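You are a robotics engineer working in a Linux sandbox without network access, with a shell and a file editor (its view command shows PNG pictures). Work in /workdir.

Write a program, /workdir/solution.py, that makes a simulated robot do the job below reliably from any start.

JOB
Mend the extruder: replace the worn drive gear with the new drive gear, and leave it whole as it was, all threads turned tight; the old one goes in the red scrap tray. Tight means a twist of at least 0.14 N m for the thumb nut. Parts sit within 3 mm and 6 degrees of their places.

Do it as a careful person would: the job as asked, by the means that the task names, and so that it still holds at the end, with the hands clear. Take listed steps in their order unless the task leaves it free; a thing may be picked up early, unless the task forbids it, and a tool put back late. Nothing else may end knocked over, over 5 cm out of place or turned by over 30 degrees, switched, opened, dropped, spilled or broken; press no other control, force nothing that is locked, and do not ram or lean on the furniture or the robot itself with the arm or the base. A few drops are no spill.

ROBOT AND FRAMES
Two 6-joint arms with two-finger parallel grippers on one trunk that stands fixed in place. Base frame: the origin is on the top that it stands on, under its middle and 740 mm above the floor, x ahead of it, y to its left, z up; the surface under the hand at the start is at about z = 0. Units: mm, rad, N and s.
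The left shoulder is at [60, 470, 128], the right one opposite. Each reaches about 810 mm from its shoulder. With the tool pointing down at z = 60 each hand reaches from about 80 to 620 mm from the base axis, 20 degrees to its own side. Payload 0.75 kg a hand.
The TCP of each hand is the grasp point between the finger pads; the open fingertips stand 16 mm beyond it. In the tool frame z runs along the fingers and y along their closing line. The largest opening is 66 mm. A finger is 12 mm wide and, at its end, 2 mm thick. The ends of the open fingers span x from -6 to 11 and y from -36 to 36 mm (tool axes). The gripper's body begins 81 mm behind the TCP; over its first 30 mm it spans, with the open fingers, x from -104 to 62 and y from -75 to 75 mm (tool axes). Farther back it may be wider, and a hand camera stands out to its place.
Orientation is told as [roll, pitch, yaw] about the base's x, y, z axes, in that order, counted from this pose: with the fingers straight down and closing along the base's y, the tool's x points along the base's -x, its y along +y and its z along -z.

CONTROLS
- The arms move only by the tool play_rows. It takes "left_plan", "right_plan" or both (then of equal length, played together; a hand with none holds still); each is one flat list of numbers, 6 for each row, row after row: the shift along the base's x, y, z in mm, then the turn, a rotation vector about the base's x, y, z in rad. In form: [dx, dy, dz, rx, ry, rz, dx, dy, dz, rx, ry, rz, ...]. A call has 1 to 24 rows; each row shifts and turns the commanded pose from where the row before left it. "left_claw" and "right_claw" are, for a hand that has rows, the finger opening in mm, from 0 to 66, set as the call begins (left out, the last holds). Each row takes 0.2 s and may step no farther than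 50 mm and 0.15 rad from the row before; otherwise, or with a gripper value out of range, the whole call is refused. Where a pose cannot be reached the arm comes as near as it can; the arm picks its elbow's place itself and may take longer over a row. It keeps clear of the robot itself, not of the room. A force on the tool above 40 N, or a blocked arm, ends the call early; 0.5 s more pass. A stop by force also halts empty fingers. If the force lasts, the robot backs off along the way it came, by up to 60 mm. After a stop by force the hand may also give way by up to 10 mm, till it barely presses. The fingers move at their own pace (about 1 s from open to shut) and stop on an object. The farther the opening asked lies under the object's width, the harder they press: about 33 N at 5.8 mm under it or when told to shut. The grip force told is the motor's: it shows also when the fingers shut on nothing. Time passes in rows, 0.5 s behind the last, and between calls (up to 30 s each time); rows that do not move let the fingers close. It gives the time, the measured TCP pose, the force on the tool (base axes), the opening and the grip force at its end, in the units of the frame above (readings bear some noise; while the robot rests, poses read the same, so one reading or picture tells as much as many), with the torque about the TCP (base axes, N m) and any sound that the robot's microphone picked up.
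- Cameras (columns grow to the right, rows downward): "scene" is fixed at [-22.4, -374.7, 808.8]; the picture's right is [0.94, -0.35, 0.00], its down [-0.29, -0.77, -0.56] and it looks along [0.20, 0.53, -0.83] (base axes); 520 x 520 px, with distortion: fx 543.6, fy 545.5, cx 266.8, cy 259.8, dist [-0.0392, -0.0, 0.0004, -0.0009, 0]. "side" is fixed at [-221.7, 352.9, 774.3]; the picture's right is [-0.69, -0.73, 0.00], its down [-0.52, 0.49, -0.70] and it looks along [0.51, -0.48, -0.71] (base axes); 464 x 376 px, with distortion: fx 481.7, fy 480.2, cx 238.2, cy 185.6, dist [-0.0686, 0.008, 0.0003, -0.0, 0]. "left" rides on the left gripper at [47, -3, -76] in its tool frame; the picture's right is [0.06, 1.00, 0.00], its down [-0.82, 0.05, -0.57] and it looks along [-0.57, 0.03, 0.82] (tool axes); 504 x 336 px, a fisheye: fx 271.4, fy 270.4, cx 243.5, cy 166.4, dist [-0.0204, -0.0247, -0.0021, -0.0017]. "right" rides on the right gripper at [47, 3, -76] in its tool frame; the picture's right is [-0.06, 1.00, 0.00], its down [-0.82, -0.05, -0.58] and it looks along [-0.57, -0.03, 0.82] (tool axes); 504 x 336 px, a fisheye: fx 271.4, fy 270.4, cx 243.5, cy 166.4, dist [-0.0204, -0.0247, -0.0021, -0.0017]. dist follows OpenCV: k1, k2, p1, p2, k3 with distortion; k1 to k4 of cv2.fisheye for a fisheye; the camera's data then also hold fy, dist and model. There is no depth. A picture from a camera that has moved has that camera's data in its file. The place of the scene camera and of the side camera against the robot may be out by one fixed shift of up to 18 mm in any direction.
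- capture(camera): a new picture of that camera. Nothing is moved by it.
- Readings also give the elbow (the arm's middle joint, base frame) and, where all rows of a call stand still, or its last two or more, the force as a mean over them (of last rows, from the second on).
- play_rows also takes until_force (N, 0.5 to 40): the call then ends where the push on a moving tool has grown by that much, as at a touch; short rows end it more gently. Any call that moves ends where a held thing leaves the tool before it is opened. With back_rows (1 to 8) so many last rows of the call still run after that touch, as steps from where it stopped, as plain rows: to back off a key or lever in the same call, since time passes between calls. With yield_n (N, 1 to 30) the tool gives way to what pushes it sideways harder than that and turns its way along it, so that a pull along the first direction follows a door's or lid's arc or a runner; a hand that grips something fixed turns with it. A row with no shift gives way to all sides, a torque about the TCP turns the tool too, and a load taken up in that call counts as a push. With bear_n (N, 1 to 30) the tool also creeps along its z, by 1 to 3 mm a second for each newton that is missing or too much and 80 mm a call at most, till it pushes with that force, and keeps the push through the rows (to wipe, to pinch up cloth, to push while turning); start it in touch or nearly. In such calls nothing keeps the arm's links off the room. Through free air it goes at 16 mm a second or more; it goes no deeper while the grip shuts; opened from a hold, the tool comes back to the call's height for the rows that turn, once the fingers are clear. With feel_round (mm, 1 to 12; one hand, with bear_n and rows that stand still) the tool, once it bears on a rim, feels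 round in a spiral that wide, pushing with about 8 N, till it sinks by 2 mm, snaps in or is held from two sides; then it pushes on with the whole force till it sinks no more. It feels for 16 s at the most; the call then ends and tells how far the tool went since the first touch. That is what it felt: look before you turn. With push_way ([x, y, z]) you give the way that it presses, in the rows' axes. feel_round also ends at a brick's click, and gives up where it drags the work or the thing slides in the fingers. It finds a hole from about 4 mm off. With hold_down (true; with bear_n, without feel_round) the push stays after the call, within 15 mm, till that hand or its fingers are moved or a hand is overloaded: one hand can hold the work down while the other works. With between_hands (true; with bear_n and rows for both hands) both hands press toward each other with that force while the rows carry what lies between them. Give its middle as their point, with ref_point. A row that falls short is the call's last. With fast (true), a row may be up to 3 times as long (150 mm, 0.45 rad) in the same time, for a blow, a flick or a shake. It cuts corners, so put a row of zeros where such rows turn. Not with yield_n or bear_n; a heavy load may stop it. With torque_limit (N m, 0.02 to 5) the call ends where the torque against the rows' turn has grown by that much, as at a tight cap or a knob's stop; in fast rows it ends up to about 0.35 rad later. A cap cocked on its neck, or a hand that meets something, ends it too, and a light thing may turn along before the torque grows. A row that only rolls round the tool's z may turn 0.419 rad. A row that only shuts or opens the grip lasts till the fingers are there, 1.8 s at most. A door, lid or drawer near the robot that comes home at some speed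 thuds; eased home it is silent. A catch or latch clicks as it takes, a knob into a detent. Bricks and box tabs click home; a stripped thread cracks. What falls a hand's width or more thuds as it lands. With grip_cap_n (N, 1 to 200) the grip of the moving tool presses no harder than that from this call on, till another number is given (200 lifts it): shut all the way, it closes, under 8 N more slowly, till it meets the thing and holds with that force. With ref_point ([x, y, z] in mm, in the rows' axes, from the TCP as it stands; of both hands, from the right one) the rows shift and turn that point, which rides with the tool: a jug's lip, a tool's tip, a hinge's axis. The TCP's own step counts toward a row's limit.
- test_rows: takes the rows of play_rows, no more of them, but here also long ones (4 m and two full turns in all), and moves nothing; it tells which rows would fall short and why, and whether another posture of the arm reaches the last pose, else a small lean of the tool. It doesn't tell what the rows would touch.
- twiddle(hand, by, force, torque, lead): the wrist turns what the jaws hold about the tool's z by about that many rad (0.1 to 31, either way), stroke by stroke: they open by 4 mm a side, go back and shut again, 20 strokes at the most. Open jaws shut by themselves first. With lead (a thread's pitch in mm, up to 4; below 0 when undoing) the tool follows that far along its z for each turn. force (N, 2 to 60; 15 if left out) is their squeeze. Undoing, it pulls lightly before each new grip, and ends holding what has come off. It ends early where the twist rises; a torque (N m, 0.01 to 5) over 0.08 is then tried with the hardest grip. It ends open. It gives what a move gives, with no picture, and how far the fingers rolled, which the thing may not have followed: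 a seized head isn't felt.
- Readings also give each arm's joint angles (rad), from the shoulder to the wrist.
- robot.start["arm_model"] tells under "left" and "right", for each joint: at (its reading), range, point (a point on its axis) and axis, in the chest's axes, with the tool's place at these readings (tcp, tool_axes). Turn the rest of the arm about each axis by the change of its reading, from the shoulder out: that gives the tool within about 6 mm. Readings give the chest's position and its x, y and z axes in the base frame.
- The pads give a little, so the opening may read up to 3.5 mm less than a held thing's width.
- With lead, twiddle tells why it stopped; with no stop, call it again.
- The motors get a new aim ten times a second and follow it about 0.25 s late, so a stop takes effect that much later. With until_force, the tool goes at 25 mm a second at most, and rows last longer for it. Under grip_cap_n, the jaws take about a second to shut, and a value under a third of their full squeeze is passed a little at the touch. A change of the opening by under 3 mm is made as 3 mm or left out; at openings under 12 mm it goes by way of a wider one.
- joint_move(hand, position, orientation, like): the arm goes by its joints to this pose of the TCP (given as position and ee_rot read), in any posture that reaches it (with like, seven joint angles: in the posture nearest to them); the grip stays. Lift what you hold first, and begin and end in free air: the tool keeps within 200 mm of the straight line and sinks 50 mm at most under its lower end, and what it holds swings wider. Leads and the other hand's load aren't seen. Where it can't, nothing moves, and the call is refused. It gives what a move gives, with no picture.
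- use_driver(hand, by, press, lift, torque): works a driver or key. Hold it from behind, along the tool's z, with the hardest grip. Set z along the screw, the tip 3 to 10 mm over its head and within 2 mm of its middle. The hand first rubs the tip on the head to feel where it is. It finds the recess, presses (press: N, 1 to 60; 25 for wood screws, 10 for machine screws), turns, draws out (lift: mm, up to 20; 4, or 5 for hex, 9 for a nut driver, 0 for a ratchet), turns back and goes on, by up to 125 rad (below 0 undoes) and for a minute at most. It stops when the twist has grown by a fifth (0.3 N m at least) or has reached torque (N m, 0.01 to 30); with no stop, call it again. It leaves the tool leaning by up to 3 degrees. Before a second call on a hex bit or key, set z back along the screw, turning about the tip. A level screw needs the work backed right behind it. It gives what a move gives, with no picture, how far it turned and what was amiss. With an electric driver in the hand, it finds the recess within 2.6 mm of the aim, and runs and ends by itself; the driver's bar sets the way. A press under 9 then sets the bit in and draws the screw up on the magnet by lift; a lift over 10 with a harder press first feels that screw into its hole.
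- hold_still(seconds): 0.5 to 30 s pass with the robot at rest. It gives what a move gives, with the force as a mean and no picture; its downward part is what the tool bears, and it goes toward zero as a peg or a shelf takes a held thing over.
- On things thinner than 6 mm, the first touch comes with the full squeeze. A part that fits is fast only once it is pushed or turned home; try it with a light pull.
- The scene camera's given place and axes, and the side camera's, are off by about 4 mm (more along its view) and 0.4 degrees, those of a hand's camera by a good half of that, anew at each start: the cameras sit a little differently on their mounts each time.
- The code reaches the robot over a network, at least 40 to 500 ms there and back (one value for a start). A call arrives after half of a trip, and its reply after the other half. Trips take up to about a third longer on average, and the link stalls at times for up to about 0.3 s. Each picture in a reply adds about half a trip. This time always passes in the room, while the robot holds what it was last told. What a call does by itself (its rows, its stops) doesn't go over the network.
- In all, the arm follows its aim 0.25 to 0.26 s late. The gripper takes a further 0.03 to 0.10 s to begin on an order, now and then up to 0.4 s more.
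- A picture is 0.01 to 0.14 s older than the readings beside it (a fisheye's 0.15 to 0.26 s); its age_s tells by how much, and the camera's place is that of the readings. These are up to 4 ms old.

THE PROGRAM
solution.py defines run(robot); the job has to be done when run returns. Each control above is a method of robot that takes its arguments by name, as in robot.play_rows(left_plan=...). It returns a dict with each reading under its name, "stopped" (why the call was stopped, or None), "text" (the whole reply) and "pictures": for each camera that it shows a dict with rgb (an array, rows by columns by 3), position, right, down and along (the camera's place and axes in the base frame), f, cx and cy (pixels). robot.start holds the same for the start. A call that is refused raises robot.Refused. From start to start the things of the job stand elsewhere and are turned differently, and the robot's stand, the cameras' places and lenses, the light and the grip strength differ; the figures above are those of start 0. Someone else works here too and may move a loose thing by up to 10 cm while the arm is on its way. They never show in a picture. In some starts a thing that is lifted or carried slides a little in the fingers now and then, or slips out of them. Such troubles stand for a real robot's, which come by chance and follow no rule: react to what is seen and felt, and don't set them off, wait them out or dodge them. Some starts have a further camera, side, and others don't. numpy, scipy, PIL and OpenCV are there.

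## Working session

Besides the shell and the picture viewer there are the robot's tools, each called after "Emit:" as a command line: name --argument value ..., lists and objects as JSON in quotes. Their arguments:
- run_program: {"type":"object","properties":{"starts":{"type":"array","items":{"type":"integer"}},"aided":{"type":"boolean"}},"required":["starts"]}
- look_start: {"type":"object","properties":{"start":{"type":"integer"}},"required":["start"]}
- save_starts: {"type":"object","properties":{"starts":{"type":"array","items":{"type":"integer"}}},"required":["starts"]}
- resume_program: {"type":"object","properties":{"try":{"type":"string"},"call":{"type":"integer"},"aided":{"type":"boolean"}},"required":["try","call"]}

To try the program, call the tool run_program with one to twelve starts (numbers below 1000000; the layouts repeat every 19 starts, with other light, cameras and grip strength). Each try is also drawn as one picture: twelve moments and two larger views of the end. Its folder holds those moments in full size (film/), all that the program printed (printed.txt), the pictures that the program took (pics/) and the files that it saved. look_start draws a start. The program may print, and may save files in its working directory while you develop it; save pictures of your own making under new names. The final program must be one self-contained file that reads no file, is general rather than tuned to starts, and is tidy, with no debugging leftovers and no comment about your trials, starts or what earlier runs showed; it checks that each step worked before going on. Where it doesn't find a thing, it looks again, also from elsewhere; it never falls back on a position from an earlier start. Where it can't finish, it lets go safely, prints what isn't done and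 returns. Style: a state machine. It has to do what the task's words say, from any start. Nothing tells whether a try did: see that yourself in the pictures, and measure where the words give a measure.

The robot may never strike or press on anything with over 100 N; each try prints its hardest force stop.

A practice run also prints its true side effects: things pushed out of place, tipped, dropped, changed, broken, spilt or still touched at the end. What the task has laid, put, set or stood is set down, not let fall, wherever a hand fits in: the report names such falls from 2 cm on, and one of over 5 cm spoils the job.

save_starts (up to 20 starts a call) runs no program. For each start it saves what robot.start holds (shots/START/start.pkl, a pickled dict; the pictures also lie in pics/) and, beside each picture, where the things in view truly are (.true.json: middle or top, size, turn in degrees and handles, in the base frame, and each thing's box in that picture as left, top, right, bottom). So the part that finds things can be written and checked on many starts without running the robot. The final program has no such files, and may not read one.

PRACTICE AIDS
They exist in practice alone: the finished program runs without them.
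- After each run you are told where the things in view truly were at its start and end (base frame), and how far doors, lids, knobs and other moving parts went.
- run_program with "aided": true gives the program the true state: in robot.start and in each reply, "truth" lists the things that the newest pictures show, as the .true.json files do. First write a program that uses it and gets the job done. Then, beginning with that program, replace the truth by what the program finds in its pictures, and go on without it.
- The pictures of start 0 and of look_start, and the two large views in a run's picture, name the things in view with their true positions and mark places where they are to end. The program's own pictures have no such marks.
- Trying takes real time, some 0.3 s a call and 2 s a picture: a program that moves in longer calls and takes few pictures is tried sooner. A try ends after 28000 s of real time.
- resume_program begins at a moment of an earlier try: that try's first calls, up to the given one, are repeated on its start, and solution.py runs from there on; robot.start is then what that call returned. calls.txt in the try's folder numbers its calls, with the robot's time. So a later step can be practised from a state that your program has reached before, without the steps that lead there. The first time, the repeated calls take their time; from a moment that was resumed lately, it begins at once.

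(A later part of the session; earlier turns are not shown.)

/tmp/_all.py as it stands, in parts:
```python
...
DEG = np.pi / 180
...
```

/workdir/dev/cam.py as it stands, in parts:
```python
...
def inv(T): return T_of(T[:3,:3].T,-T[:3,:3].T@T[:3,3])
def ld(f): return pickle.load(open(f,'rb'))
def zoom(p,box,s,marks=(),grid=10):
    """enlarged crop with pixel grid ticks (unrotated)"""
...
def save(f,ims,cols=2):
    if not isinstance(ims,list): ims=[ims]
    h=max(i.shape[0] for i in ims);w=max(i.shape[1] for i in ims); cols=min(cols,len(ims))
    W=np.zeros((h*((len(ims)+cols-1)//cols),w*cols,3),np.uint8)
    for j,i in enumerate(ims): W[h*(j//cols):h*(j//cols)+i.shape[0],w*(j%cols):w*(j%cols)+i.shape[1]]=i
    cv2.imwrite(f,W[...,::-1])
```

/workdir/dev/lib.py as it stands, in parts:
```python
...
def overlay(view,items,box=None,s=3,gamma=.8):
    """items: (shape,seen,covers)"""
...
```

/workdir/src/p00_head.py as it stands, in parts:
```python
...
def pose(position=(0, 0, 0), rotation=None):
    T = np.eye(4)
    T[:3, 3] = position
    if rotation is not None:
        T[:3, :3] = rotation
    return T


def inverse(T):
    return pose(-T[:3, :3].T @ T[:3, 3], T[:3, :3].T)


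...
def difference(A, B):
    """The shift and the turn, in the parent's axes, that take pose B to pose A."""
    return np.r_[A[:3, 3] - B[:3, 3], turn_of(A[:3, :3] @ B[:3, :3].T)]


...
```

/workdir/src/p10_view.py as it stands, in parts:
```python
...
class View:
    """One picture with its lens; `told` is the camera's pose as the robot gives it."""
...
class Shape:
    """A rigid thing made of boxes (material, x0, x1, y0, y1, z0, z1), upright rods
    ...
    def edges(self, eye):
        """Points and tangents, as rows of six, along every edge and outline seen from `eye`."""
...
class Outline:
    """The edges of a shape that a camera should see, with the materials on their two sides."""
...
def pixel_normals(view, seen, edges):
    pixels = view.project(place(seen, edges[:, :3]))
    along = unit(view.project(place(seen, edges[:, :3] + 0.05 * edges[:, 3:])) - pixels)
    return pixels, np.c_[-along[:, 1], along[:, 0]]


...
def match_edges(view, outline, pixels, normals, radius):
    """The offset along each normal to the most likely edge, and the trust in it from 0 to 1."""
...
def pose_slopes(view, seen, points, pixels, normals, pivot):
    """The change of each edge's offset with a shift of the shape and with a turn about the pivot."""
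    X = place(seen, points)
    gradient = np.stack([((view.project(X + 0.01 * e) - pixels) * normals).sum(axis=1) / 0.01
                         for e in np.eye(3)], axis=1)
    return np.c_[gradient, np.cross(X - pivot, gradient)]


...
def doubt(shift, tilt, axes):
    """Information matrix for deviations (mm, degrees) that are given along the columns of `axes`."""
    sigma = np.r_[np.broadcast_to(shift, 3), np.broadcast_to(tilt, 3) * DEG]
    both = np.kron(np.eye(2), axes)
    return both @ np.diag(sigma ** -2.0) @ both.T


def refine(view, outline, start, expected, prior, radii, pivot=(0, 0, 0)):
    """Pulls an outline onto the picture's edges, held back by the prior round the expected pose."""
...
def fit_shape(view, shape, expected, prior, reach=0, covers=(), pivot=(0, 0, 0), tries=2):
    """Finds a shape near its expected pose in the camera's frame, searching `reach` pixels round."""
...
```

```bash
cd /workdir; cat dev/cam.py dev/kin.py dev/lib.py dev/mont.py; cat solution.py
```

```text
import numpy as np, pickle, cv2
from scipy.spatial.transform import Rotation as Rot
R0=np.diag([-1.,1.,-1.])
def rot_of(e): return Rot.from_euler('xyz',e).as_matrix()@R0
def T_of(R,p):
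    T=np.eye(4); T[:3,:3]=R; T[:3,3]=p; return T
def camT(p):
    R=np.c_[p['right'],p['down'],p['along']]; u,_,v=np.linalg.svd(R); return T_of(u@v,p['position'])
def proj(p,X):
    X=np.atleast_2d(X); k=p['dist']
    if p['model']=='fisheye':
        r=np.hypot(X[:,0],X[:,1])+1e-12; th=np.arctan2(r,X[:,2]); t2=th*th
        d=th*(1+t2*(k[0]+t2*(k[1]+t2*(k[2]+t2*k[3]))))/r
        return np.c_[p['f']*X[:,0]*d+p['cx'],p['fy']*X[:,1]*d+p['cy']]
    x=X[:,0]/X[:,2];y=X[:,1]/X[:,2];r2=x*x+y*y;s=1+r2*(k[0]+r2*(k[1]+r2*k[4]))
    return np.c_[p['f']*(x*s+2*k[2]*x*y+k[3]*(r2+2*x*x))+p['cx'],p['fy']*(y*s+k[2]*(r2+2*y*y)+2*k[3]*x*y)+p['cy']]
def rays(p,uv):
    uv=np.atleast_2d(np.array(uv,float)); K=np.array([[p['f'],0,p['cx']],[0,p['fy'],p['cy']],[0,0,1]])
    if p['model']=='fisheye': n=cv2.fisheye.undistortPoints(uv[:,None],K,np.array(p['dist'],float))[:,0]
    else: n=cv2.undistortPoints(uv[:,None],K,np.array(p['dist'],float))[:,0]
    r=np.c_[n,np.ones(len(n))]; return r/np.linalg.norm(r,axis=1)[:,None]
def ap(T,X): return np.asarray(X)@T[:3,:3].T+T[:3,3]
def inv(T): return T_of(T[:3,:3].T,-T[:3,:3].T@T[:3,3])
def ld(f): return pickle.load(open(f,'rb'))
def zoom(p,box,s,marks=(),grid=10):
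    """enlarged crop with pixel grid ticks (unrotated)"""
    x0,y0,x1,y1=box
    im=cv2.resize(np.ascontiguousarray(p['rgb'][y0:y1,x0:x1]),None,fx=s,fy=s,interpolation=cv2.INTER_CUBIC)
    for x in range((x0+grid-1)//grid*grid,x1,grid):
        X=int((x-x0+.5)*s); cv2.line(im,(X,0),(X,6),(255,255,0),1); 
        if x%(2*grid)==0: cv2.putText(im,str(x),(X-12,18),0,.4,(255,255,0),1)
    for y in range((y0+grid-1)//grid*grid,y1,grid):
        Y=int((y-y0+.5)*s); cv2.line(im,(0,Y),(6,Y),(255,255,0),1)
        if y%(2*grid)==0: cv2.putText(im,str(y),(8,Y+4),0,.4,(255,255,0),1)
    for m in marks:
        for u,v in m[0]:
            if np.isfinite(u+v): cv2.circle(im,(int((u-x0+.5)*s*16-8),int((v-y0+.5)*s*16-8)),int(16*m[2]) if len(m)>2 else 32,m[1],-1,cv2.LINE_AA,4)
    return im
def save(f,ims,cols=2):
    if not isinstance(ims,list): ims=[ims]
    h=max(i.shape[0] for i in ims);w=max(i.shape[1] for i in ims); cols=min(cols,len(ims))
    W=np.zeros((h*((len(ims)+cols-1)//cols),w*cols,3),np.uint8)
    for j,i in enumerate(ims): W[h*(j//cols):h*(j//cols)+i.shape[0],w*(j%cols):w*(j%cols)+i.shape[1]]=i
    cv2.imwrite(f,W[...,::-1])
import numpy as np
from scipy.spatial.transform import Rotation as Rot
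class Chain:
    def __init__(s,m,chest):
        k=[0,1,3,4,5,6]
        s.at=np.array(m['at'])[k]; s.pt=np.array(m['point'])[k]+chest
        a=np.array(m['axis'])[k]; s.ax=a/np.linalg.norm(a,axis=1)[:,None]
        u,_,v=np.linalg.svd(np.array(m['tool_axes']).T); s.R=u@v; s.p=np.array(m['tcp'])+chest
        s.rng=np.array(m['range'])[k]
    def fk(s,q):
        R=np.eye(3);t=np.zeros(3);A=[];P=[]
        for a,p,d in zip(s.ax,s.pt,q-s.at):
            A.append(R@a);P.append(R@p+t)
            r=Rot.from_rotvec(a*d).as_matrix(); t=R@(p-r@p)+t; R=R@r
        p=R@s.p+t;A=np.array(A)
        J=np.vstack([np.cross(A,p-np.array(P)).T,A.T])
        return p,R@s.R,J
    def ik(s,p,R,q):
        q=np.array(q,float)
        for i in range(30):
            a,B,J=s.fk(q); e=np.r_[p-a,Rot.from_matrix(R@B.T).as_rotvec()]
            d=np.linalg.solve(J,e); q+=d*min(1,.3/max(1e-9,np.abs(d).max()))
            if np.abs(d).max()<1e-7:break
        return q
import sys,glob,pickle,os
sys.path.insert(0,'/workdir/dev')
from cam import zoom,save,ld,rot_of
_src=''.join(open(f).read() for f in sorted(glob.glob('/workdir/src/p[0-9]*.py')))
open('/tmp/_all.py','w').write(_src)
exec(compile(_src,'/tmp/_all.py','exec'),globals())
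np.set_printoptions(suppress=True,linewidth=200,precision=2)
def overlay(view,items,box=None,s=3,gamma=.8):
    """items: (shape,seen,covers)"""
    marks=[];allp=[]
    for it in items:
        o=Outline(view,*it) if not isinstance(it[0],Outline) else it[0]
        if len(o.edges)==0: continue
        px,n=pixel_normals(view,it[1],o.edges); off,tr=match_edges(view,o,px,n,2)
        good=(np.abs(off)<1)&(tr>.25)
        marks+=[(px[good],(0,255,0),.8),(px[~good],(255,0,255),.8)]; allp.append(px)
    if box is None:
        a=np.vstack(allp) if allp else np.array([[0,0],[view.width,view.height]]); box=(max(0,int(a[:,0].min())-15),max(0,int(a[:,1].min())-15),min(view.width,int(a[:,0].max())+15),min(view.height,int(a[:,1].max())+15))
    return zoom({'rgb':(255*(view.rgb/255)**gamma).astype('uint8')},box,s,marks)
import sys,pickle,numpy as np
from PIL import Image,ImageDraw
def load(f):
    if f.endswith('.pkl'): return Image.fromarray(np.asarray(pickle.load(open(f,'rb'))['rgb']).astype('uint8'))
    return Image.open(f).convert('RGB')
def mont(files,out,cols=3,scale=1,crop=None,rot=True):
    ims=[]
    for f in files:
        im=load(f)
        if crop: im=im.crop(crop)
        if rot and load(f).size==(504,336): im=im.rotate(180)
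        im=im.resize((int(im.width*scale),int(im.height*scale)),Image.BICUBIC)
        ImageDraw.Draw(im).text((3,3),f.split('/')[-1],fill=(255,255,0))
        ims.append(im)
    w=max(i.width for i in ims);h=max(i.height for i in ims)
    W=Image.new('RGB',(w*min(cols,len(ims)),h*((len(ims)+cols-1)//cols)))
    for j,im in enumerate(ims): W.paste(im,(w*(j%cols),h*(j//cols)))
    W.save(out)
if __name__=='__main__':
    import argparse
    a=argparse.ArgumentParser(); a.add_argument('f',nargs='+'); a.add_argument('-c',type=int,default=3); a.add_argument('-s',type=float,default=1); a.add_argument('-k',default=None); a.add_argument('-o',default='/tmp/v.png')
    a=a.parse_args(); mont(a.f,a.o,a.c,a.s,tuple(map(int,a.k.split(','))) if a.k else None)
import time, pickle, numpy as np, cv2
from scipy.spatial.transform import Rotation as Rot
R0=np.diag([-1.,1.,-1.])
def rot_of(e): return Rot.from_euler('xyz',e).as_matrix()@R0
class Ex:
    def __init__(s,robot):
        s.r=robot; s.last=robot.start; s.n=0; s.log=[]
        s.cmd={h:(np.array(s.last[h+'_position'],float),rot_of(s.last[h+'_ee_rot'])) for h in('left','right')}
    def note(s,rep,h,tag=''):
        s.last=rep
        print(tag,'t',rep['t'],'pos',rep[h+'_position'],'rot',rep[h+'_ee_rot'],'F',rep[h+'_contact_force'],'M',rep[h+'_moment'],'op',rep[h+'_opening'],rep[h+'_finger_force'],'stop',rep['stopped'],'pics',list(rep.get('pictures',{})))
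    def go(s,h,p,e,claw=None,step=30,rest=0,**kw):
        p0,Ra=s.cmd[h]; p=np.array(p,float); Rb=rot_of(e) if np.ndim(e)==1 else e
        rv=Rot.from_matrix(Rb@Ra.T).as_rotvec(); d=p-p0
        n=int(max(1,np.ceil(np.linalg.norm(d)/step),np.ceil(np.linalg.norm(rv)/0.12)))
        rows=[list(d/n)+list(rv/n)]*n+[[0]*6]*rest
        for i in range(0,len(rows),24):
            a={h+'_plan':[float(x) for r in rows[i:i+24] for x in r]}
            if claw is not None: a[h+'_claw']=claw
            t=time.time(); rep=s.r.play_rows(**a,**kw); 
        s.cmd[h]=(p,Rb)
        s.note(rep,h,'go %s %.1fs'%(np.round(p,1),time.time()-t))
        return rep
    def pic(s,cam,tag):
        t=time.time(); rep=s.r.capture(camera=cam)
        p=dict(rep['pictures'][cam]); p['rep']={k:v for k,v in rep.items() if k!='pictures'}
        pickle.dump(p,open('%s.pkl'%tag,'wb'))
        print('pic',tag,'%.1fs'%(time.time()-t),p['position'],p['along'])
        return rep
import numpy as np
from scipy.spatial.transform import Rotation as Rot
class Chain:
    def __init__(s,m,chest):
        k=[0,1,3,4,5,6]
        s.at=np.array(m['at'])[k]; s.pt=np.array(m['point'])[k]+chest
        a=np.array(m['axis'])[k]; s.ax=a/np.linalg.norm(a,axis=1)[:,None]
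        u,_,v=np.linalg.svd(np.array(m['tool_axes']).T); s.R=u@v; s.p=np.array(m['tcp'])+chest
        s.rng=np.array(m['range'])[k]
    def fk(s,q):
        R=np.eye(3);t=np.zeros(3);A=[];P=[]
        for a,p,d in zip(s.ax,s.pt,q-s.at):
            A.append(R@a);P.append(R@p+t)
            r=Rot.from_rotvec(a*d).as_matrix(); t=R@(p-r@p)+t; R=R@r
        p=R@s.p+t;A=np.array(A)
        J=np.vstack([np.cross(A,p-np.array(P)).T,A.T])
        return p,R@s.R,J
    def ik(s,p,R,q):
        q=np.array(q,float)
        for i in range(30):
            a,B,J=s.fk(q); e=np.r_[p-a,Rot.from_matrix(R@B.T).as_rotvec()]
            d=np.linalg.solve(J,e); q+=d*min(1,.3/max(1e-9,np.abs(d).max()))
            if np.abs(d).max()<1e-7:break
        return q
class Arm:
    def __init__(s,robot,h):
        s.r=robot;s.h=h;s.rep=robot.start
        s.ch=Chain(robot.start['arm_model'][h],np.array([0,0,128.]))
        s.cp=np.array(s.rep[h+'_position'],float); s.cR=rot_of(s.rep[h+'_ee_rot'])
        s.lo=np.array([-8,-4,-25,-4,3,-7])*1e-3; s.hi=np.array([8,18,-6,4,9,6])*1e-3
        s.dp=np.zeros(3); s.dR=np.eye(3)
    def meas(s): return np.array(s.rep[s.h+'_position'],float),rot_of(s.rep[s.h+'_ee_rot'])
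    def q(s): return s.ch.ik(*s.meas(),np.array(s.rep[s.h+'_joint angles'])[[0,1,3,4,5,6]])
    def say(s,tag):
        h=s.h;rep=s.rep
        print(tag,'t',rep['t'],'pos',rep[h+'_position'],'rot',rep[h+'_ee_rot'],'F',rep[h+'_contact_force'],'M',rep[h+'_moment'],'op',rep[h+'_opening'],rep[h+'_finger_force'],'stop',rep['stopped'])
    def send(s,p,R,claw=None,step=25,rest=0,**kw):
        rv=Rot.from_matrix(R@s.cR.T).as_rotvec(); d=p-s.cp
        n=int(max(1,np.ceil(np.linalg.norm(d)/step),np.ceil(np.linalg.norm(rv)/0.12)))
        rows=[list(d/n)+list(rv/n)]*n+[[0]*6]*rest
        for i in range(0,len(rows),24):
            a={s.h+'_plan':[float(x) for r in rows[i:i+24] for x in r]}
            if claw is not None: a[s.h+'_claw']=claw
            s.rep=s.r.play_rows(**a,**kw)
        s.cp,s.cR=np.array(p,float),R
    def tgt(s,p,e): return np.array(p,float)-s.dp, s.dR.T@rot_of(e)
    def go(s,p,e,**kw):
        p,R=s.tgt(p,e); q=s.q(); qs=s.ch.ik(p,R,q); d=qs-q
        w=np.clip(d/0.004,-1,1); lag=(s.lo+s.hi)/2+w*(s.hi-s.lo)/2
        a,B,_=s.ch.fk(qs+lag); s.send(a,B,**kw)
        print('  go err',np.round(s.meas()[0]-p,1),np.round((s.q()-qs)*1e3,1))
    def fine(s,p,e,tol=.4,n=8):
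        p,R=s.tgt(p,e)
        for k in range(n):
            q=s.q(); qs=s.ch.ik(p,R,q); d=qs-q; qc=s.ch.ik(s.cp,s.cR,q); lag=qc-q
            m=s.meas()[0]-p
            print('  fine',k,np.round(m,1),'d',np.round(d*1e3,1),'lag',np.round(lag*1e3,1))
            if np.hypot(*m[:2])<tol and abs(m[2])<2*tol: break
            new=np.where(d>.0007,np.maximum(s.hi,lag),np.where(d<-.0007,np.minimum(s.lo,lag),lag))+.8*d
            a,B,_=s.ch.fk(q+new); s.send(a,B)
    def pic(s,tag,cam=None):
        cam=cam or s.h
        rep=s.r.capture(camera=cam); p=dict(rep['pictures'][cam]); p['truth']=rep.get('truth'); p['rep']={k:v for k,v in s.rep.items() if k!='pictures'}
        pickle.dump(p,open('%s.pkl'%tag,'wb')); return p
    def grip(s,w,**kw): s.send(s.cp,s.cR,claw=w,**kw); s.say('grip')
    def resync(s): s.cp,s.cR=s.meas()
def run(robot):
    np.set_printoptions(suppress=True,linewidth=200)
    T={t['name']:t for t in robot.start['truth']}
    c=np.array(T['cooling fan']['centre']); c[2]=0
    pickle.dump((c,robot.start['arm_model']),open('info.pkl','wb'))
    arms={h:Arm(robot,h) for h in('left','right')}
    sg={'left':1,'right':-1}
    for h,A in arms.items(): A.go([250,330*sg[h],240],[0,0,0])
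    for h,A in arms.items():
        s=sg[h]
        for w in (66,30,8):
            A.grip(w); A.pic(f'{h}_w{w}')
        A.grip(66)
        if np.hypot(c[0]-60,c[1]-470*s)<545:
            A.go(c+[0,s*40,200],[0,0,-s*.8]); A.pic(f'{h}_e0')
            for i,y in enumerate([-.8,0,-1.57,-2.4]):
                A.go(c+[0,0,135],[0,0,s*y]); A.pic(f'{h}_e{i+1}')
            A.go(c+[0,s*70,120],[0,-.5,-s*1.57]); A.pic(f'{h}_e5')
            A.go(c+[0,s*70,200],[0,0,-s*.8])
        A.go([250,330*s,240],[0,0,0])
```

```bash
cd /workdir; ls runs/006_start0 runs/006_start3; python3 dev/mont.py runs/006_start0/right_e{0,1,2,3,4,5}.pkl runs/006_start0/right_w{66,30,8}.pkl -c 3 -s 1.2
```

```text
runs/006_start0:
calls.txt
film
film.png
info.pkl
left_e0.pkl
left_e1.pkl
left_e2.pkl
left_e3.pkl
left_e4.pkl
left_e5.pkl
left_w30.pkl
left_w66.pkl
left_w8.pkl
pics
printed.txt
right_e0.pkl
right_e1.pkl
right_e2.pkl
right_e3.pkl
right_e4.pkl
right_e5.pkl
right_w30.pkl
right_w66.pkl
right_w8.pkl
solution.py

runs/006_start3:
calls.txt
film
film.png
info.pkl
left_e0.pkl
left_e1.pkl
left_e2.pkl
left_e3.pkl
left_e4.pkl
left_e5.pkl
left_w30.pkl
left_w66.pkl
left_w8.pkl
pics
printed.txt
right_w30.pkl
right_w66.pkl
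right_w8.pkl
solution.py
```

View /tmp/v.png

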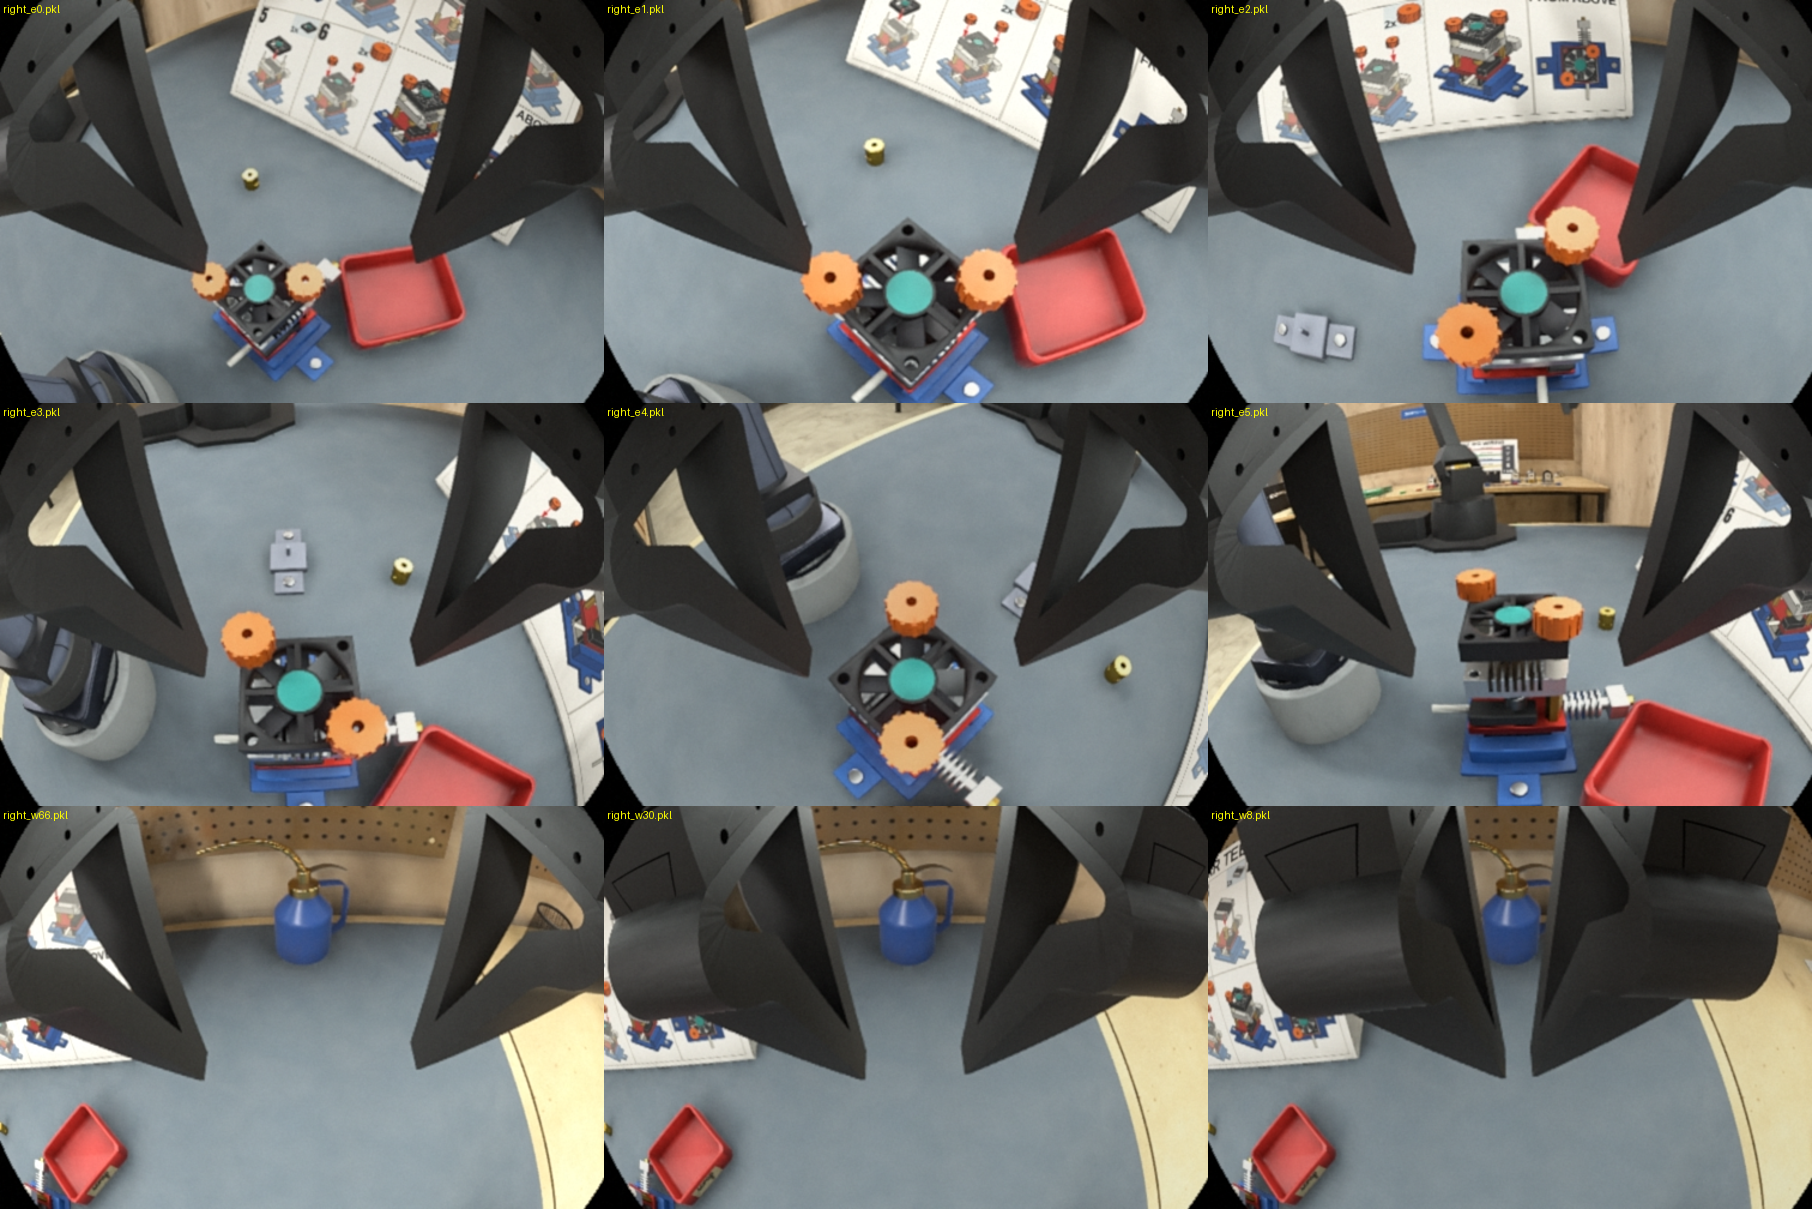

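```bash
cd /workdir; cat > /tmp/t1.py <<'E'
import sys; sys.path.insert(0,'/workdir/dev')
from lib import *
ims=[]
for f,box in (('runs/006_start0/right_e5.pkl',(150,0,340,210)),('runs/006_start0/left_e5.pkl',(150,0,340,210))):
    p=ld(f); p['rgb']=(255*(p['rgb']/255)**.7).astype('uint8')
    im=zoom(p,box,5)[::-1,::-1].copy(); ims.append(im)
save('/tmp/v.png',ims)
E
python3 /tmp/t1.py
```

```text
(no output)
```

View /tmp/v.png

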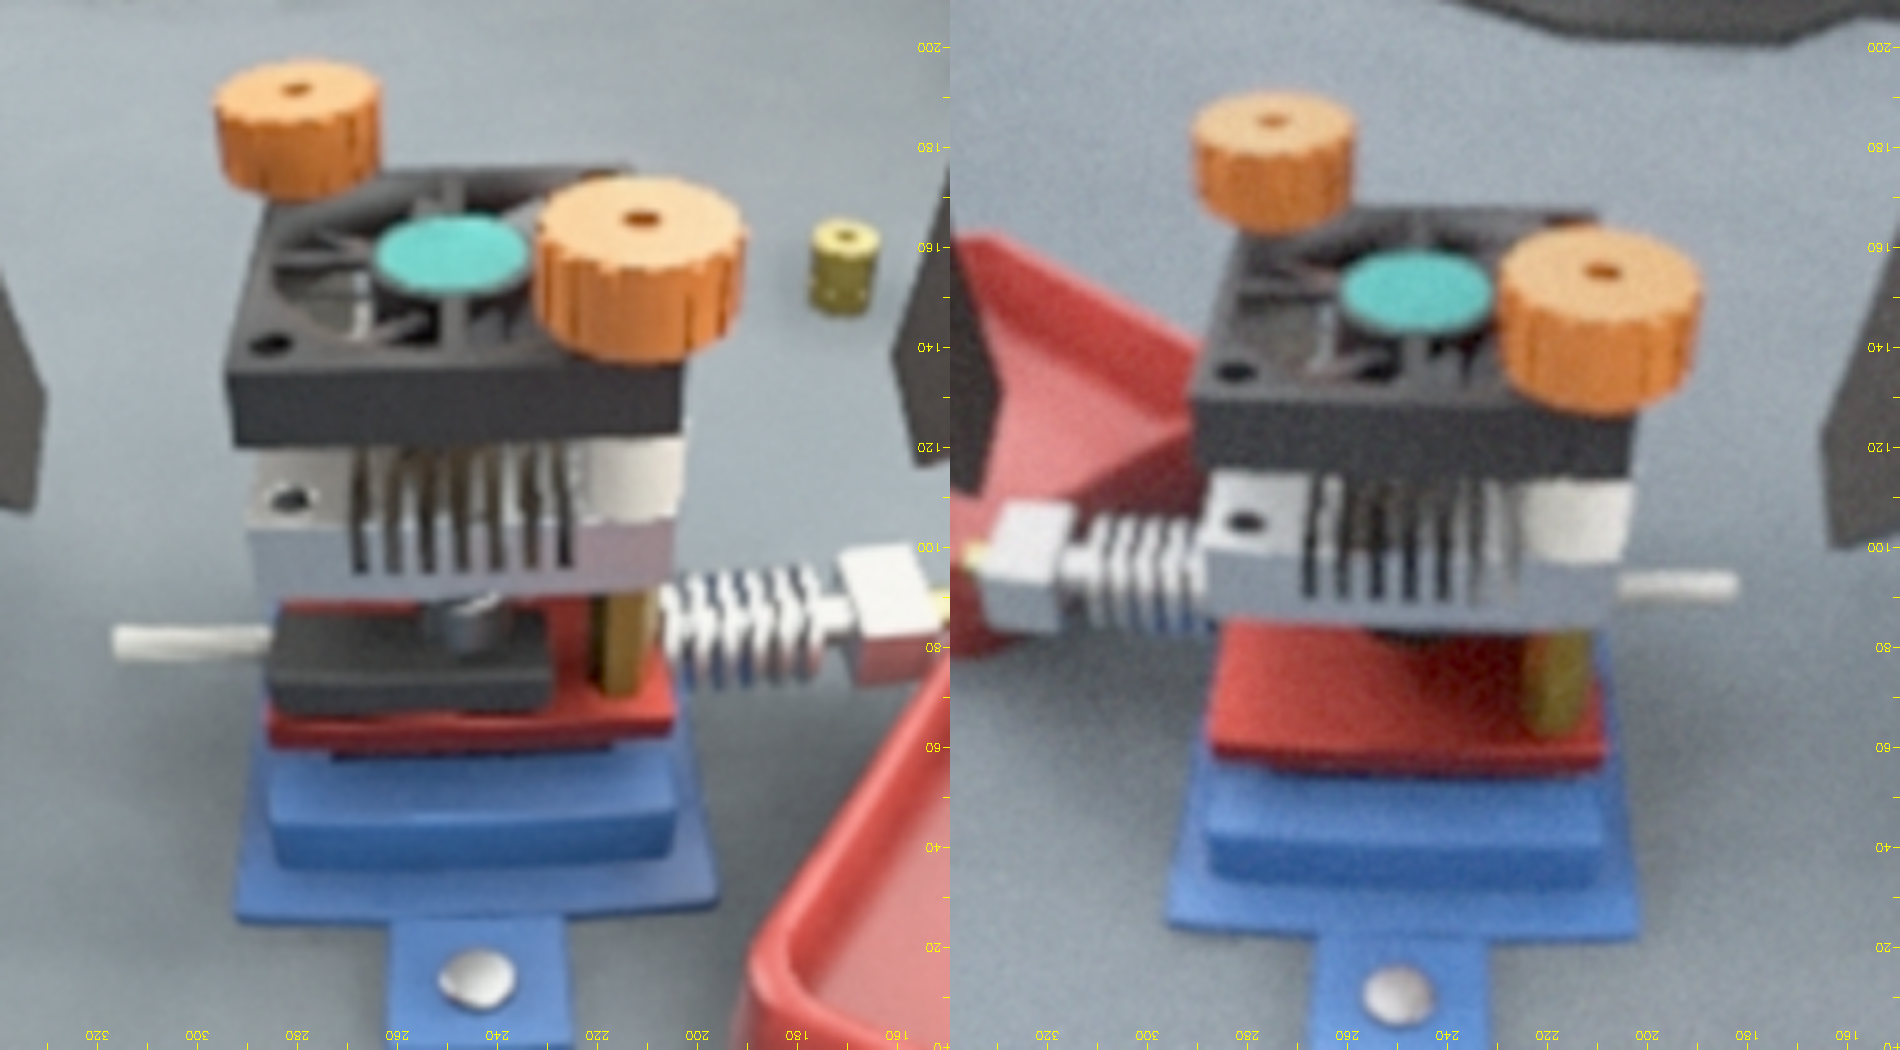

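```bash
cd /workdir; cat > dev/fitmodel.py <<'E'
import sys; sys.path.insert(0,'/workdir/dev')
from lib import *
from scipy.spatial import cKDTree
import json
P0=dict(px=33.5,py=39,pz=2.7,tx=11.7,ty=62,by=52.2,br=4.5,bz=4.5,wx=26.7,wy=35,wz=19,rx=26,ry0=-29.6,ry1=27,rz0=27.8,rz1=31.5,
 ix0=-26,ix1=9,iy0=-24,iy1=-14,iz1=38,sx=25,sz0=52,sz1=64,fx=25,fz0=75,fz1=86,hr=9,hz=86.1,cr=2.3,nr=10.8,nz0=89.5,nz1=100,nb=2.,hex=3.5,
 hx0=50,hx1=62,hy0=-9,hy1=9,hz0=33,hz1=43)
def model(p,parts='sfn'):
    g=type('o',(),p)
    B=[('blue',-g.px,g.px,-g.py,g.py,0,g.pz),('blue',-g.tx,g.tx,-g.ty,g.ty,0,g.pz),('blue',-g.wx,g.wx,-g.wy,-21,g.pz,g.wz),('blue',-g.wx,g.wx,21,g.wy,g.pz,g.wz),
       ('cover',-21,21,-21,21,g.pz,g.rz0),('red',-g.rx,g.rx,g.ry0,g.ry1,g.rz0,g.rz1),('black',g.ix0,g.ix1,g.iy0,g.iy1,g.rz1,g.iz1),
       ('cover',20,70,-11,11,29,48),('cover',-48,-10,-12,-3,33,43)]
    R=[('white',0,g.by,g.br,g.pz,g.bz),('white',0,-g.by,g.br,g.pz,g.bz),('gold',20,-20,g.hex,g.rz1,52),('gold',-20,20,g.hex,g.rz1,52),('cover',0,0,9,31,50),('cover',0,-14,7,31,47)]
    M=[]
    if 's' in parts: B+=[('white',-g.sx,g.sx,-g.sx,g.sx,g.sz0,g.sz1)]; R+=[('cover',20,-20,6,64,75),('cover',-20,20,6,64,75)]
    if 'f' in parts:
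        B+=[('black',-g.fx,g.fx,-g.fx,g.fx,g.fz0,g.fz1)]; M+=[('teal',0,0,g.hr,g.fz1),('hole',20,20,g.cr,g.fz1),('hole',-20,-20,g.cr,g.fz1)]
    if 'n' in parts:
        R+=[('orange',20,-20,g.nr,g.nz0,g.nz1),('orange',-20,20,g.nr,g.nz0,g.nz1)]; M+=[('hole',20,-20,g.nb,g.nz1),('hole',-20,20,g.nb,g.nz1)]
    return Shape(B,R,M,1.2345)
def fingermask(v):
    m=np.zeros(v.hidden.shape,np.uint8)
    cv2.fillPoly(m,[np.array([(0,160),(100,135),(165,108),(172,135),(105,336),(0,336)]),np.array([(504,160),(400,125),(325,100),(322,128),(390,336),(504,336)])],1)
    v.hidden=cv2.dilate(m,np.ones((13,13),np.uint8))>0
    yy,xx=np.mgrid[:336,:504]; v.hidden|=np.hypot(xx-243.5,yy-166.4)>268
if __name__=='__main__':
    import time
    V=[]
    for d in sorted(glob.glob('runs/006_start*')):
        c=ld(d+'/info.pkl')[0]
        for f in sorted(glob.glob(d+'/*_e?.pkl')):
            p=ld(f); v=View(p); fingermask(v); exp=inverse(v.told)@pose(c)
            t=time.time(); fit=fit_shape(v,model(P0),exp,doubt(10,4,np.eye(3)),reach=40,pivot=(0,0,70))
            d6=difference(pose(c)@inverse(fit.seen),v.told)
            print(f[9:],'%.2f'%fit.agreement,fit.count,d6[:3],d6[3:]/DEG,'%.2f'%(time.time()-t))
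            V.append((f,fit.seen,fit.agreement))
    pickle.dump(V,open('/tmp/V.pkl','wb'))
E
python3 dev/fitmodel.py > /tmp/o.txt; wc -l /tmp/o.txt; head -40 /tmp/o.txt; awk '{print $2}' /tmp/o.txt | sort | tr '\n' ' '
```

```text
120 /tmp/o.txt
start0/left_e0.pkl 0.77 1291 [-2.86 -2.88  0.32] [-0.18 -0.9  -2.29] 0.28
start0/left_e1.pkl 0.68 1037 [-1.58 -2.47 -0.54] [-0.19 -0.93 -2.29] 0.26
start0/left_e2.pkl 0.66 1026 [-1.36 -2.28  0.47] [ 0.37 -0.68 -2.99] 0.25
start0/left_e3.pkl 0.69 830 [-2.48 -2.01  0.17] [-0.62 -0.83 -2.32] 0.24
start0/left_e4.pkl 0.76 935 [-2.28 -3.45  0.08] [-0.18 -0.31 -2.9 ] 0.26
start0/left_e5.pkl 0.67 1040 [-2.51 -1.45  0.72] [-0.45 -2.11 -1.81] 0.25
start0/right_e0.pkl 0.72 1373 [-0.53  2.33 -3.16] [-0.61 -2.49 -0.55] 0.27
start0/right_e1.pkl 0.68 1013 [-0.61  1.76 -4.06] [-0.34 -2.5  -0.2 ] 0.26
start0/right_e2.pkl 0.67 1067 [-0.42  1.48 -4.13] [-0.53 -2.26  0.04] 0.26
start0/right_e3.pkl 0.70 906 [-0.17  1.42 -2.42] [-0.21 -2.34  0.18] 0.25
start0/right_e4.pkl 0.69 990 [-1.26  2.64 -1.13] [-0.38 -2.41  0.25] 0.24
start0/right_e5.pkl 0.64 1105 [-0.16  1.73 -2.21] [-0.45 -2.03  0.86] 0.26
start1/left_e0.pkl 0.83 1280 [-2.94 -0.25 -2.43] [-1.63 -0.42 -0.08] 0.26
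start1/left_e1.pkl 0.78 1010 [-2.61 -1.44 -2.5 ] [-1.57 -0.34 -0.01] 0.27
start1/left_e2.pkl 0.72 1045 [-3.26 -0.15 -1.1 ] [-1.73 -0.36 -0.68] 0.25
start1/left_e3.pkl 0.76 845 [-3.32  0.01 -2.81] [-2.11 -0.56  0.02] 0.24
start1/left_e4.pkl 0.79 881 [-2.9  -1.58 -1.89] [-1.7  -0.4  -0.45] 0.28
start1/left_e5.pkl 0.70 1031 [-1.78 -2.19 -0.43] [-1.02 -1.08  0.36] 0.25
start1/right_e0.pkl 0.71 1368 [-2.8   2.06 -1.01] [-0.05 -1.29 -3.69] 0.27
start1/right_e1.pkl 0.69 1094 [-2.33  2.02 -1.45] [ 0.06 -1.27 -3.58] 0.28
start1/right_e2.pkl 0.73 1068 [-1.    3.36 -1.22] [-0.13 -1.27 -3.16] 0.26
start1/right_e3.pkl 0.71 924 [-1.47  0.26 -0.57] [ 0.02 -1.   -3.08] 0.25
start1/right_e4.pkl 0.67 965 [-0.23 -0.65 -0.01] [-0.03 -1.02 -3.23] 0.26
start1/right_e5.pkl 0.65 1154 [-2.   -0.85 -2.25] [ 0.16  0.47 -2.75] 0.27
start12/left_e0.pkl 0.81 1220 [ 2.34 -2.5  -5.  ] [ 2.05 -1.63  2.1 ] 0.25
start12/left_e1.pkl 0.74 940 [ 2.59 -2.23 -5.43] [ 1.93 -1.72  1.96] 0.25
start12/left_e2.pkl 0.66 902 [ 5.9   0.31 -6.21] [ 1.76 -1.37  1.09] 0.24
start12/left_e3.pkl 0.78 884 [-0.37 -0.77 -4.19] [ 1.54 -1.62  1.72] 0.25
start12/left_e4.pkl 0.78 942 [-1.59  0.68 -3.26] [ 1.8  -1.43  1.37] 0.29
start12/left_e5.pkl 0.71 1089 [-0.56 -2.39 -4.04] [1.8  0.01 0.34] 0.25
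start12/right_e0.pkl 0.70 1366 [-3.69  5.02 -1.67] [-0.35 -1.17 -0.94] 0.27
start12/right_e1.pkl 0.61 1063 [-4.39  3.82 -2.03] [ 0.01 -1.75 -0.86] 0.28
start12/right_e2.pkl 0.66 1067 [-2.77  4.46 -1.84] [-0.13 -1.25 -0.64] 0.25
start12/right_e3.pkl 0.68 919 [-3.51  2.56 -1.01] [ 0.1  -1.54 -0.58] 0.25
start12/right_e4.pkl 0.68 863 [-2.    4.16 -0.17] [-0.48 -1.32 -0.34] 0.28
start12/right_e5.pkl 0.62 1116 [-2.94  1.36 -1.47] [ 0.12 -0.94 -0.12] 0.27
start13/left_e0.pkl 0.80 1246 [ 1.7  -1.15  0.03] [ 0.5  -0.08  2.05] 0.28
start13/left_e1.pkl 0.76 962 [ 3.77 -0.55 -0.05] [0.46 0.4  1.6 ] 0.26
start13/left_e2.pkl 0.71 984 [ 5.02  1.05 -0.04] [0.45 0.57 1.38] 0.25
start13/left_e3.pkl 0.80 861 [ 0.86  0.34 -0.2 ] [-0.17 -0.02  1.9 ] 0.25
0.48 0.57 0.59 0.60 0.61 0.61 0.62 0.63 0.63 0.63 0.63 0.64 0.64 0.64 0.64 0.64 0.65 0.65 0.65 0.65 0.66 0.66 0.66 0.66 0.67 0.67 0.67 0.67 0.67 0.68 0.68 0.68 0.68 0.68 0.68 0.69 0.69 0.69 0.69 0.69 0.69 0.69 0.69 0.69 0.69 0.70 0.70 0.70 0.70 0.70 0.70 0.70 0.70 0.70 0.71 0.71 0.71 0.71 0.71 0.71 0.71 0.71 0.71 0.71 0.72 0.72 0.72 0.72 0.72 0.72 0.73 0.73 0.74 0.74 0.74 0.74 0.74 0.75 0.75 0.75 0.75 0.76 0.76 0.76 0.76 0.77 0.77 0.77 0.77 0.77 0.77 0.78 0.78 0.78 0.78 0.78 0.78 0.78 0.78 0.79 0.79 0.79 0.79 0.79 0.80 0.80 0.80 0.80 0.80 0.80 0.80 0.80 0.81 0.81 0.81 0.82 0.82 0.83 0.83 0.84 
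```

```bash
cd /workdir; cat > dev/joint.py <<'E'
from lib import *
from scipy.spatial import cKDTree
def joint(items,build,P,fixed=(),iters=4,prior=None,sig=3.):
    """items: list of [view, seen, key]; build(P,key)->Shape.  Joint fit of the dims and of each view's pose"""
    P=dict(P); names=[k for k in P if k not in fixed]; P00=dict(P)
    for it in range(iters):
        H=np.eye(len(names))/sig**2; b=np.array([P00[k]-P[k] for k in names])/sig**2; ag=[]; cache={}
        for item in items:
            v,seen,key=item
            if key not in cache: cache[key]=(build(P,key),[build({**P,k:P[k]+1e-4},key) for k in names])
            S,D=cache[key]
            pr=doubt(10,4,np.eye(3)) if prior is None else prior
            fit=refine(v,Outline(v,S,seen),seen,seen,pr,(3,2,2),(0,0,50)); seen=item[1]=fit.seen; ag.append(fit.agreement)
            o=Outline(v,S,seen); eye=inverse(seen)[:3,3]; E=S.edges(eye); idx=cKDTree(E).query(o.edges)[1]
            px,n=pixel_normals(v,seen,o.edges); off,tr=match_edges(v,o,px,n,4 if it<iters-2 else 2.5)
            A=pose_slopes(v,seen,o.edges[:,:3],px,n,seen[:3,3]); G=A[:,:3]@seen[:3,:3]
            Bm=[]
            for d in D:
                E2=d.edges(eye)
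                Bm.append(((E2[idx,:3]-E[idx,:3])*G).sum(1)/1e-4 if len(E2)==len(E) else np.zeros(len(idx)))
            Bm=np.array(Bm).T
            w=o.weights*tr/(1+(off/(1.5 if it<iters-2 else .7))**2)**2
            AA=A.T@(A*w[:,None])+pr; AB=A.T@(Bm*w[:,None]); K=np.linalg.solve(AA,AB)
            H+=Bm.T@(Bm*w[:,None])-AB.T@K; b+=Bm.T@(w*off)-K.T@(A.T@(w*off))
        st=np.linalg.solve(H,b)
        for k,s in zip(names,st): P[k]+=s*(1.3 if it<iters-1 else 1)
        print('iter',it,'agree %.3f'%np.mean(ag),'maxstep %.2f'%np.abs(st).max())
    sd=np.sqrt(np.diag(np.linalg.inv(H)))
    print(', '.join('%s=%.2f'%(k,P[k])+('(?)' if k in names and sd[names.index(k)]>.15 else '') for k in P))
    return P
E
cat > /tmp/t2.py <<'E'
import sys; sys.path.insert(0,'/workdir/dev')
from fitmodel import *
from joint import joint
V=ld('/tmp/V.pkl'); items=[]
for f,seen,a in V:
    if f[-5] in '12345' and (f[-5]=='5' or hash(f)%2==0):
        v=View(ld(f)); fingermask(v); v.colours={k:c.astype('float32') for k,c in v.colours.items()}; items.append([v,seen,'sfn'])
print(len(items))
P=joint(items,model,P0,fixed=('fz1','hx0','hx1','hy0','hy1','hz0','hz1','hz'),iters=7)
pickle.dump(P,open('/tmp/P.pkl','wb'))
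save('/tmp/v.png',[overlay(v,[(model(P),s)],s=4)[::-1,::-1] for v,s,_ in items[:30:5]],3)
E
python3 /tmp/t2.py
```

```text
64
iter 0 agree 0.707 maxstep 1.55
iter 1 agree 0.765 maxstep 0.78
iter 2 agree 0.782 maxstep 0.36
iter 3 agree 0.789 maxstep 0.46
iter 4 agree 0.789 maxstep 0.11
iter 5 agree 0.789 maxstep 0.22
iter 6 agree 0.787 maxstep 0.13
px=33.74, py=39.50, pz=2.65, tx=11.68, ty=61.85, by=52.25, br=4.33, bz=6.40(?), wx=26.87, wy=34.46, wz=18.71, rx=26.82, ry0=-27.14, ry1=26.97, rz0=23.53, rz1=30.45, ix0=-25.88, ix1=11.04, iy0=-25.05, iy1=-13.85(?), iz1=37.08(?), sx=25.15, sz0=52.20, sz1=64.18, fx=24.97, fz0=75.35, fz1=86.00, hr=9.14, hz=86.10, cr=2.56, nr=10.54, nz0=89.29, nz1=100.16, nb=2.11, hex=4.05, hx0=50.00, hx1=62.00, hy0=-9.00, hy1=9.00, hz0=33.00, hz1=43.00
```

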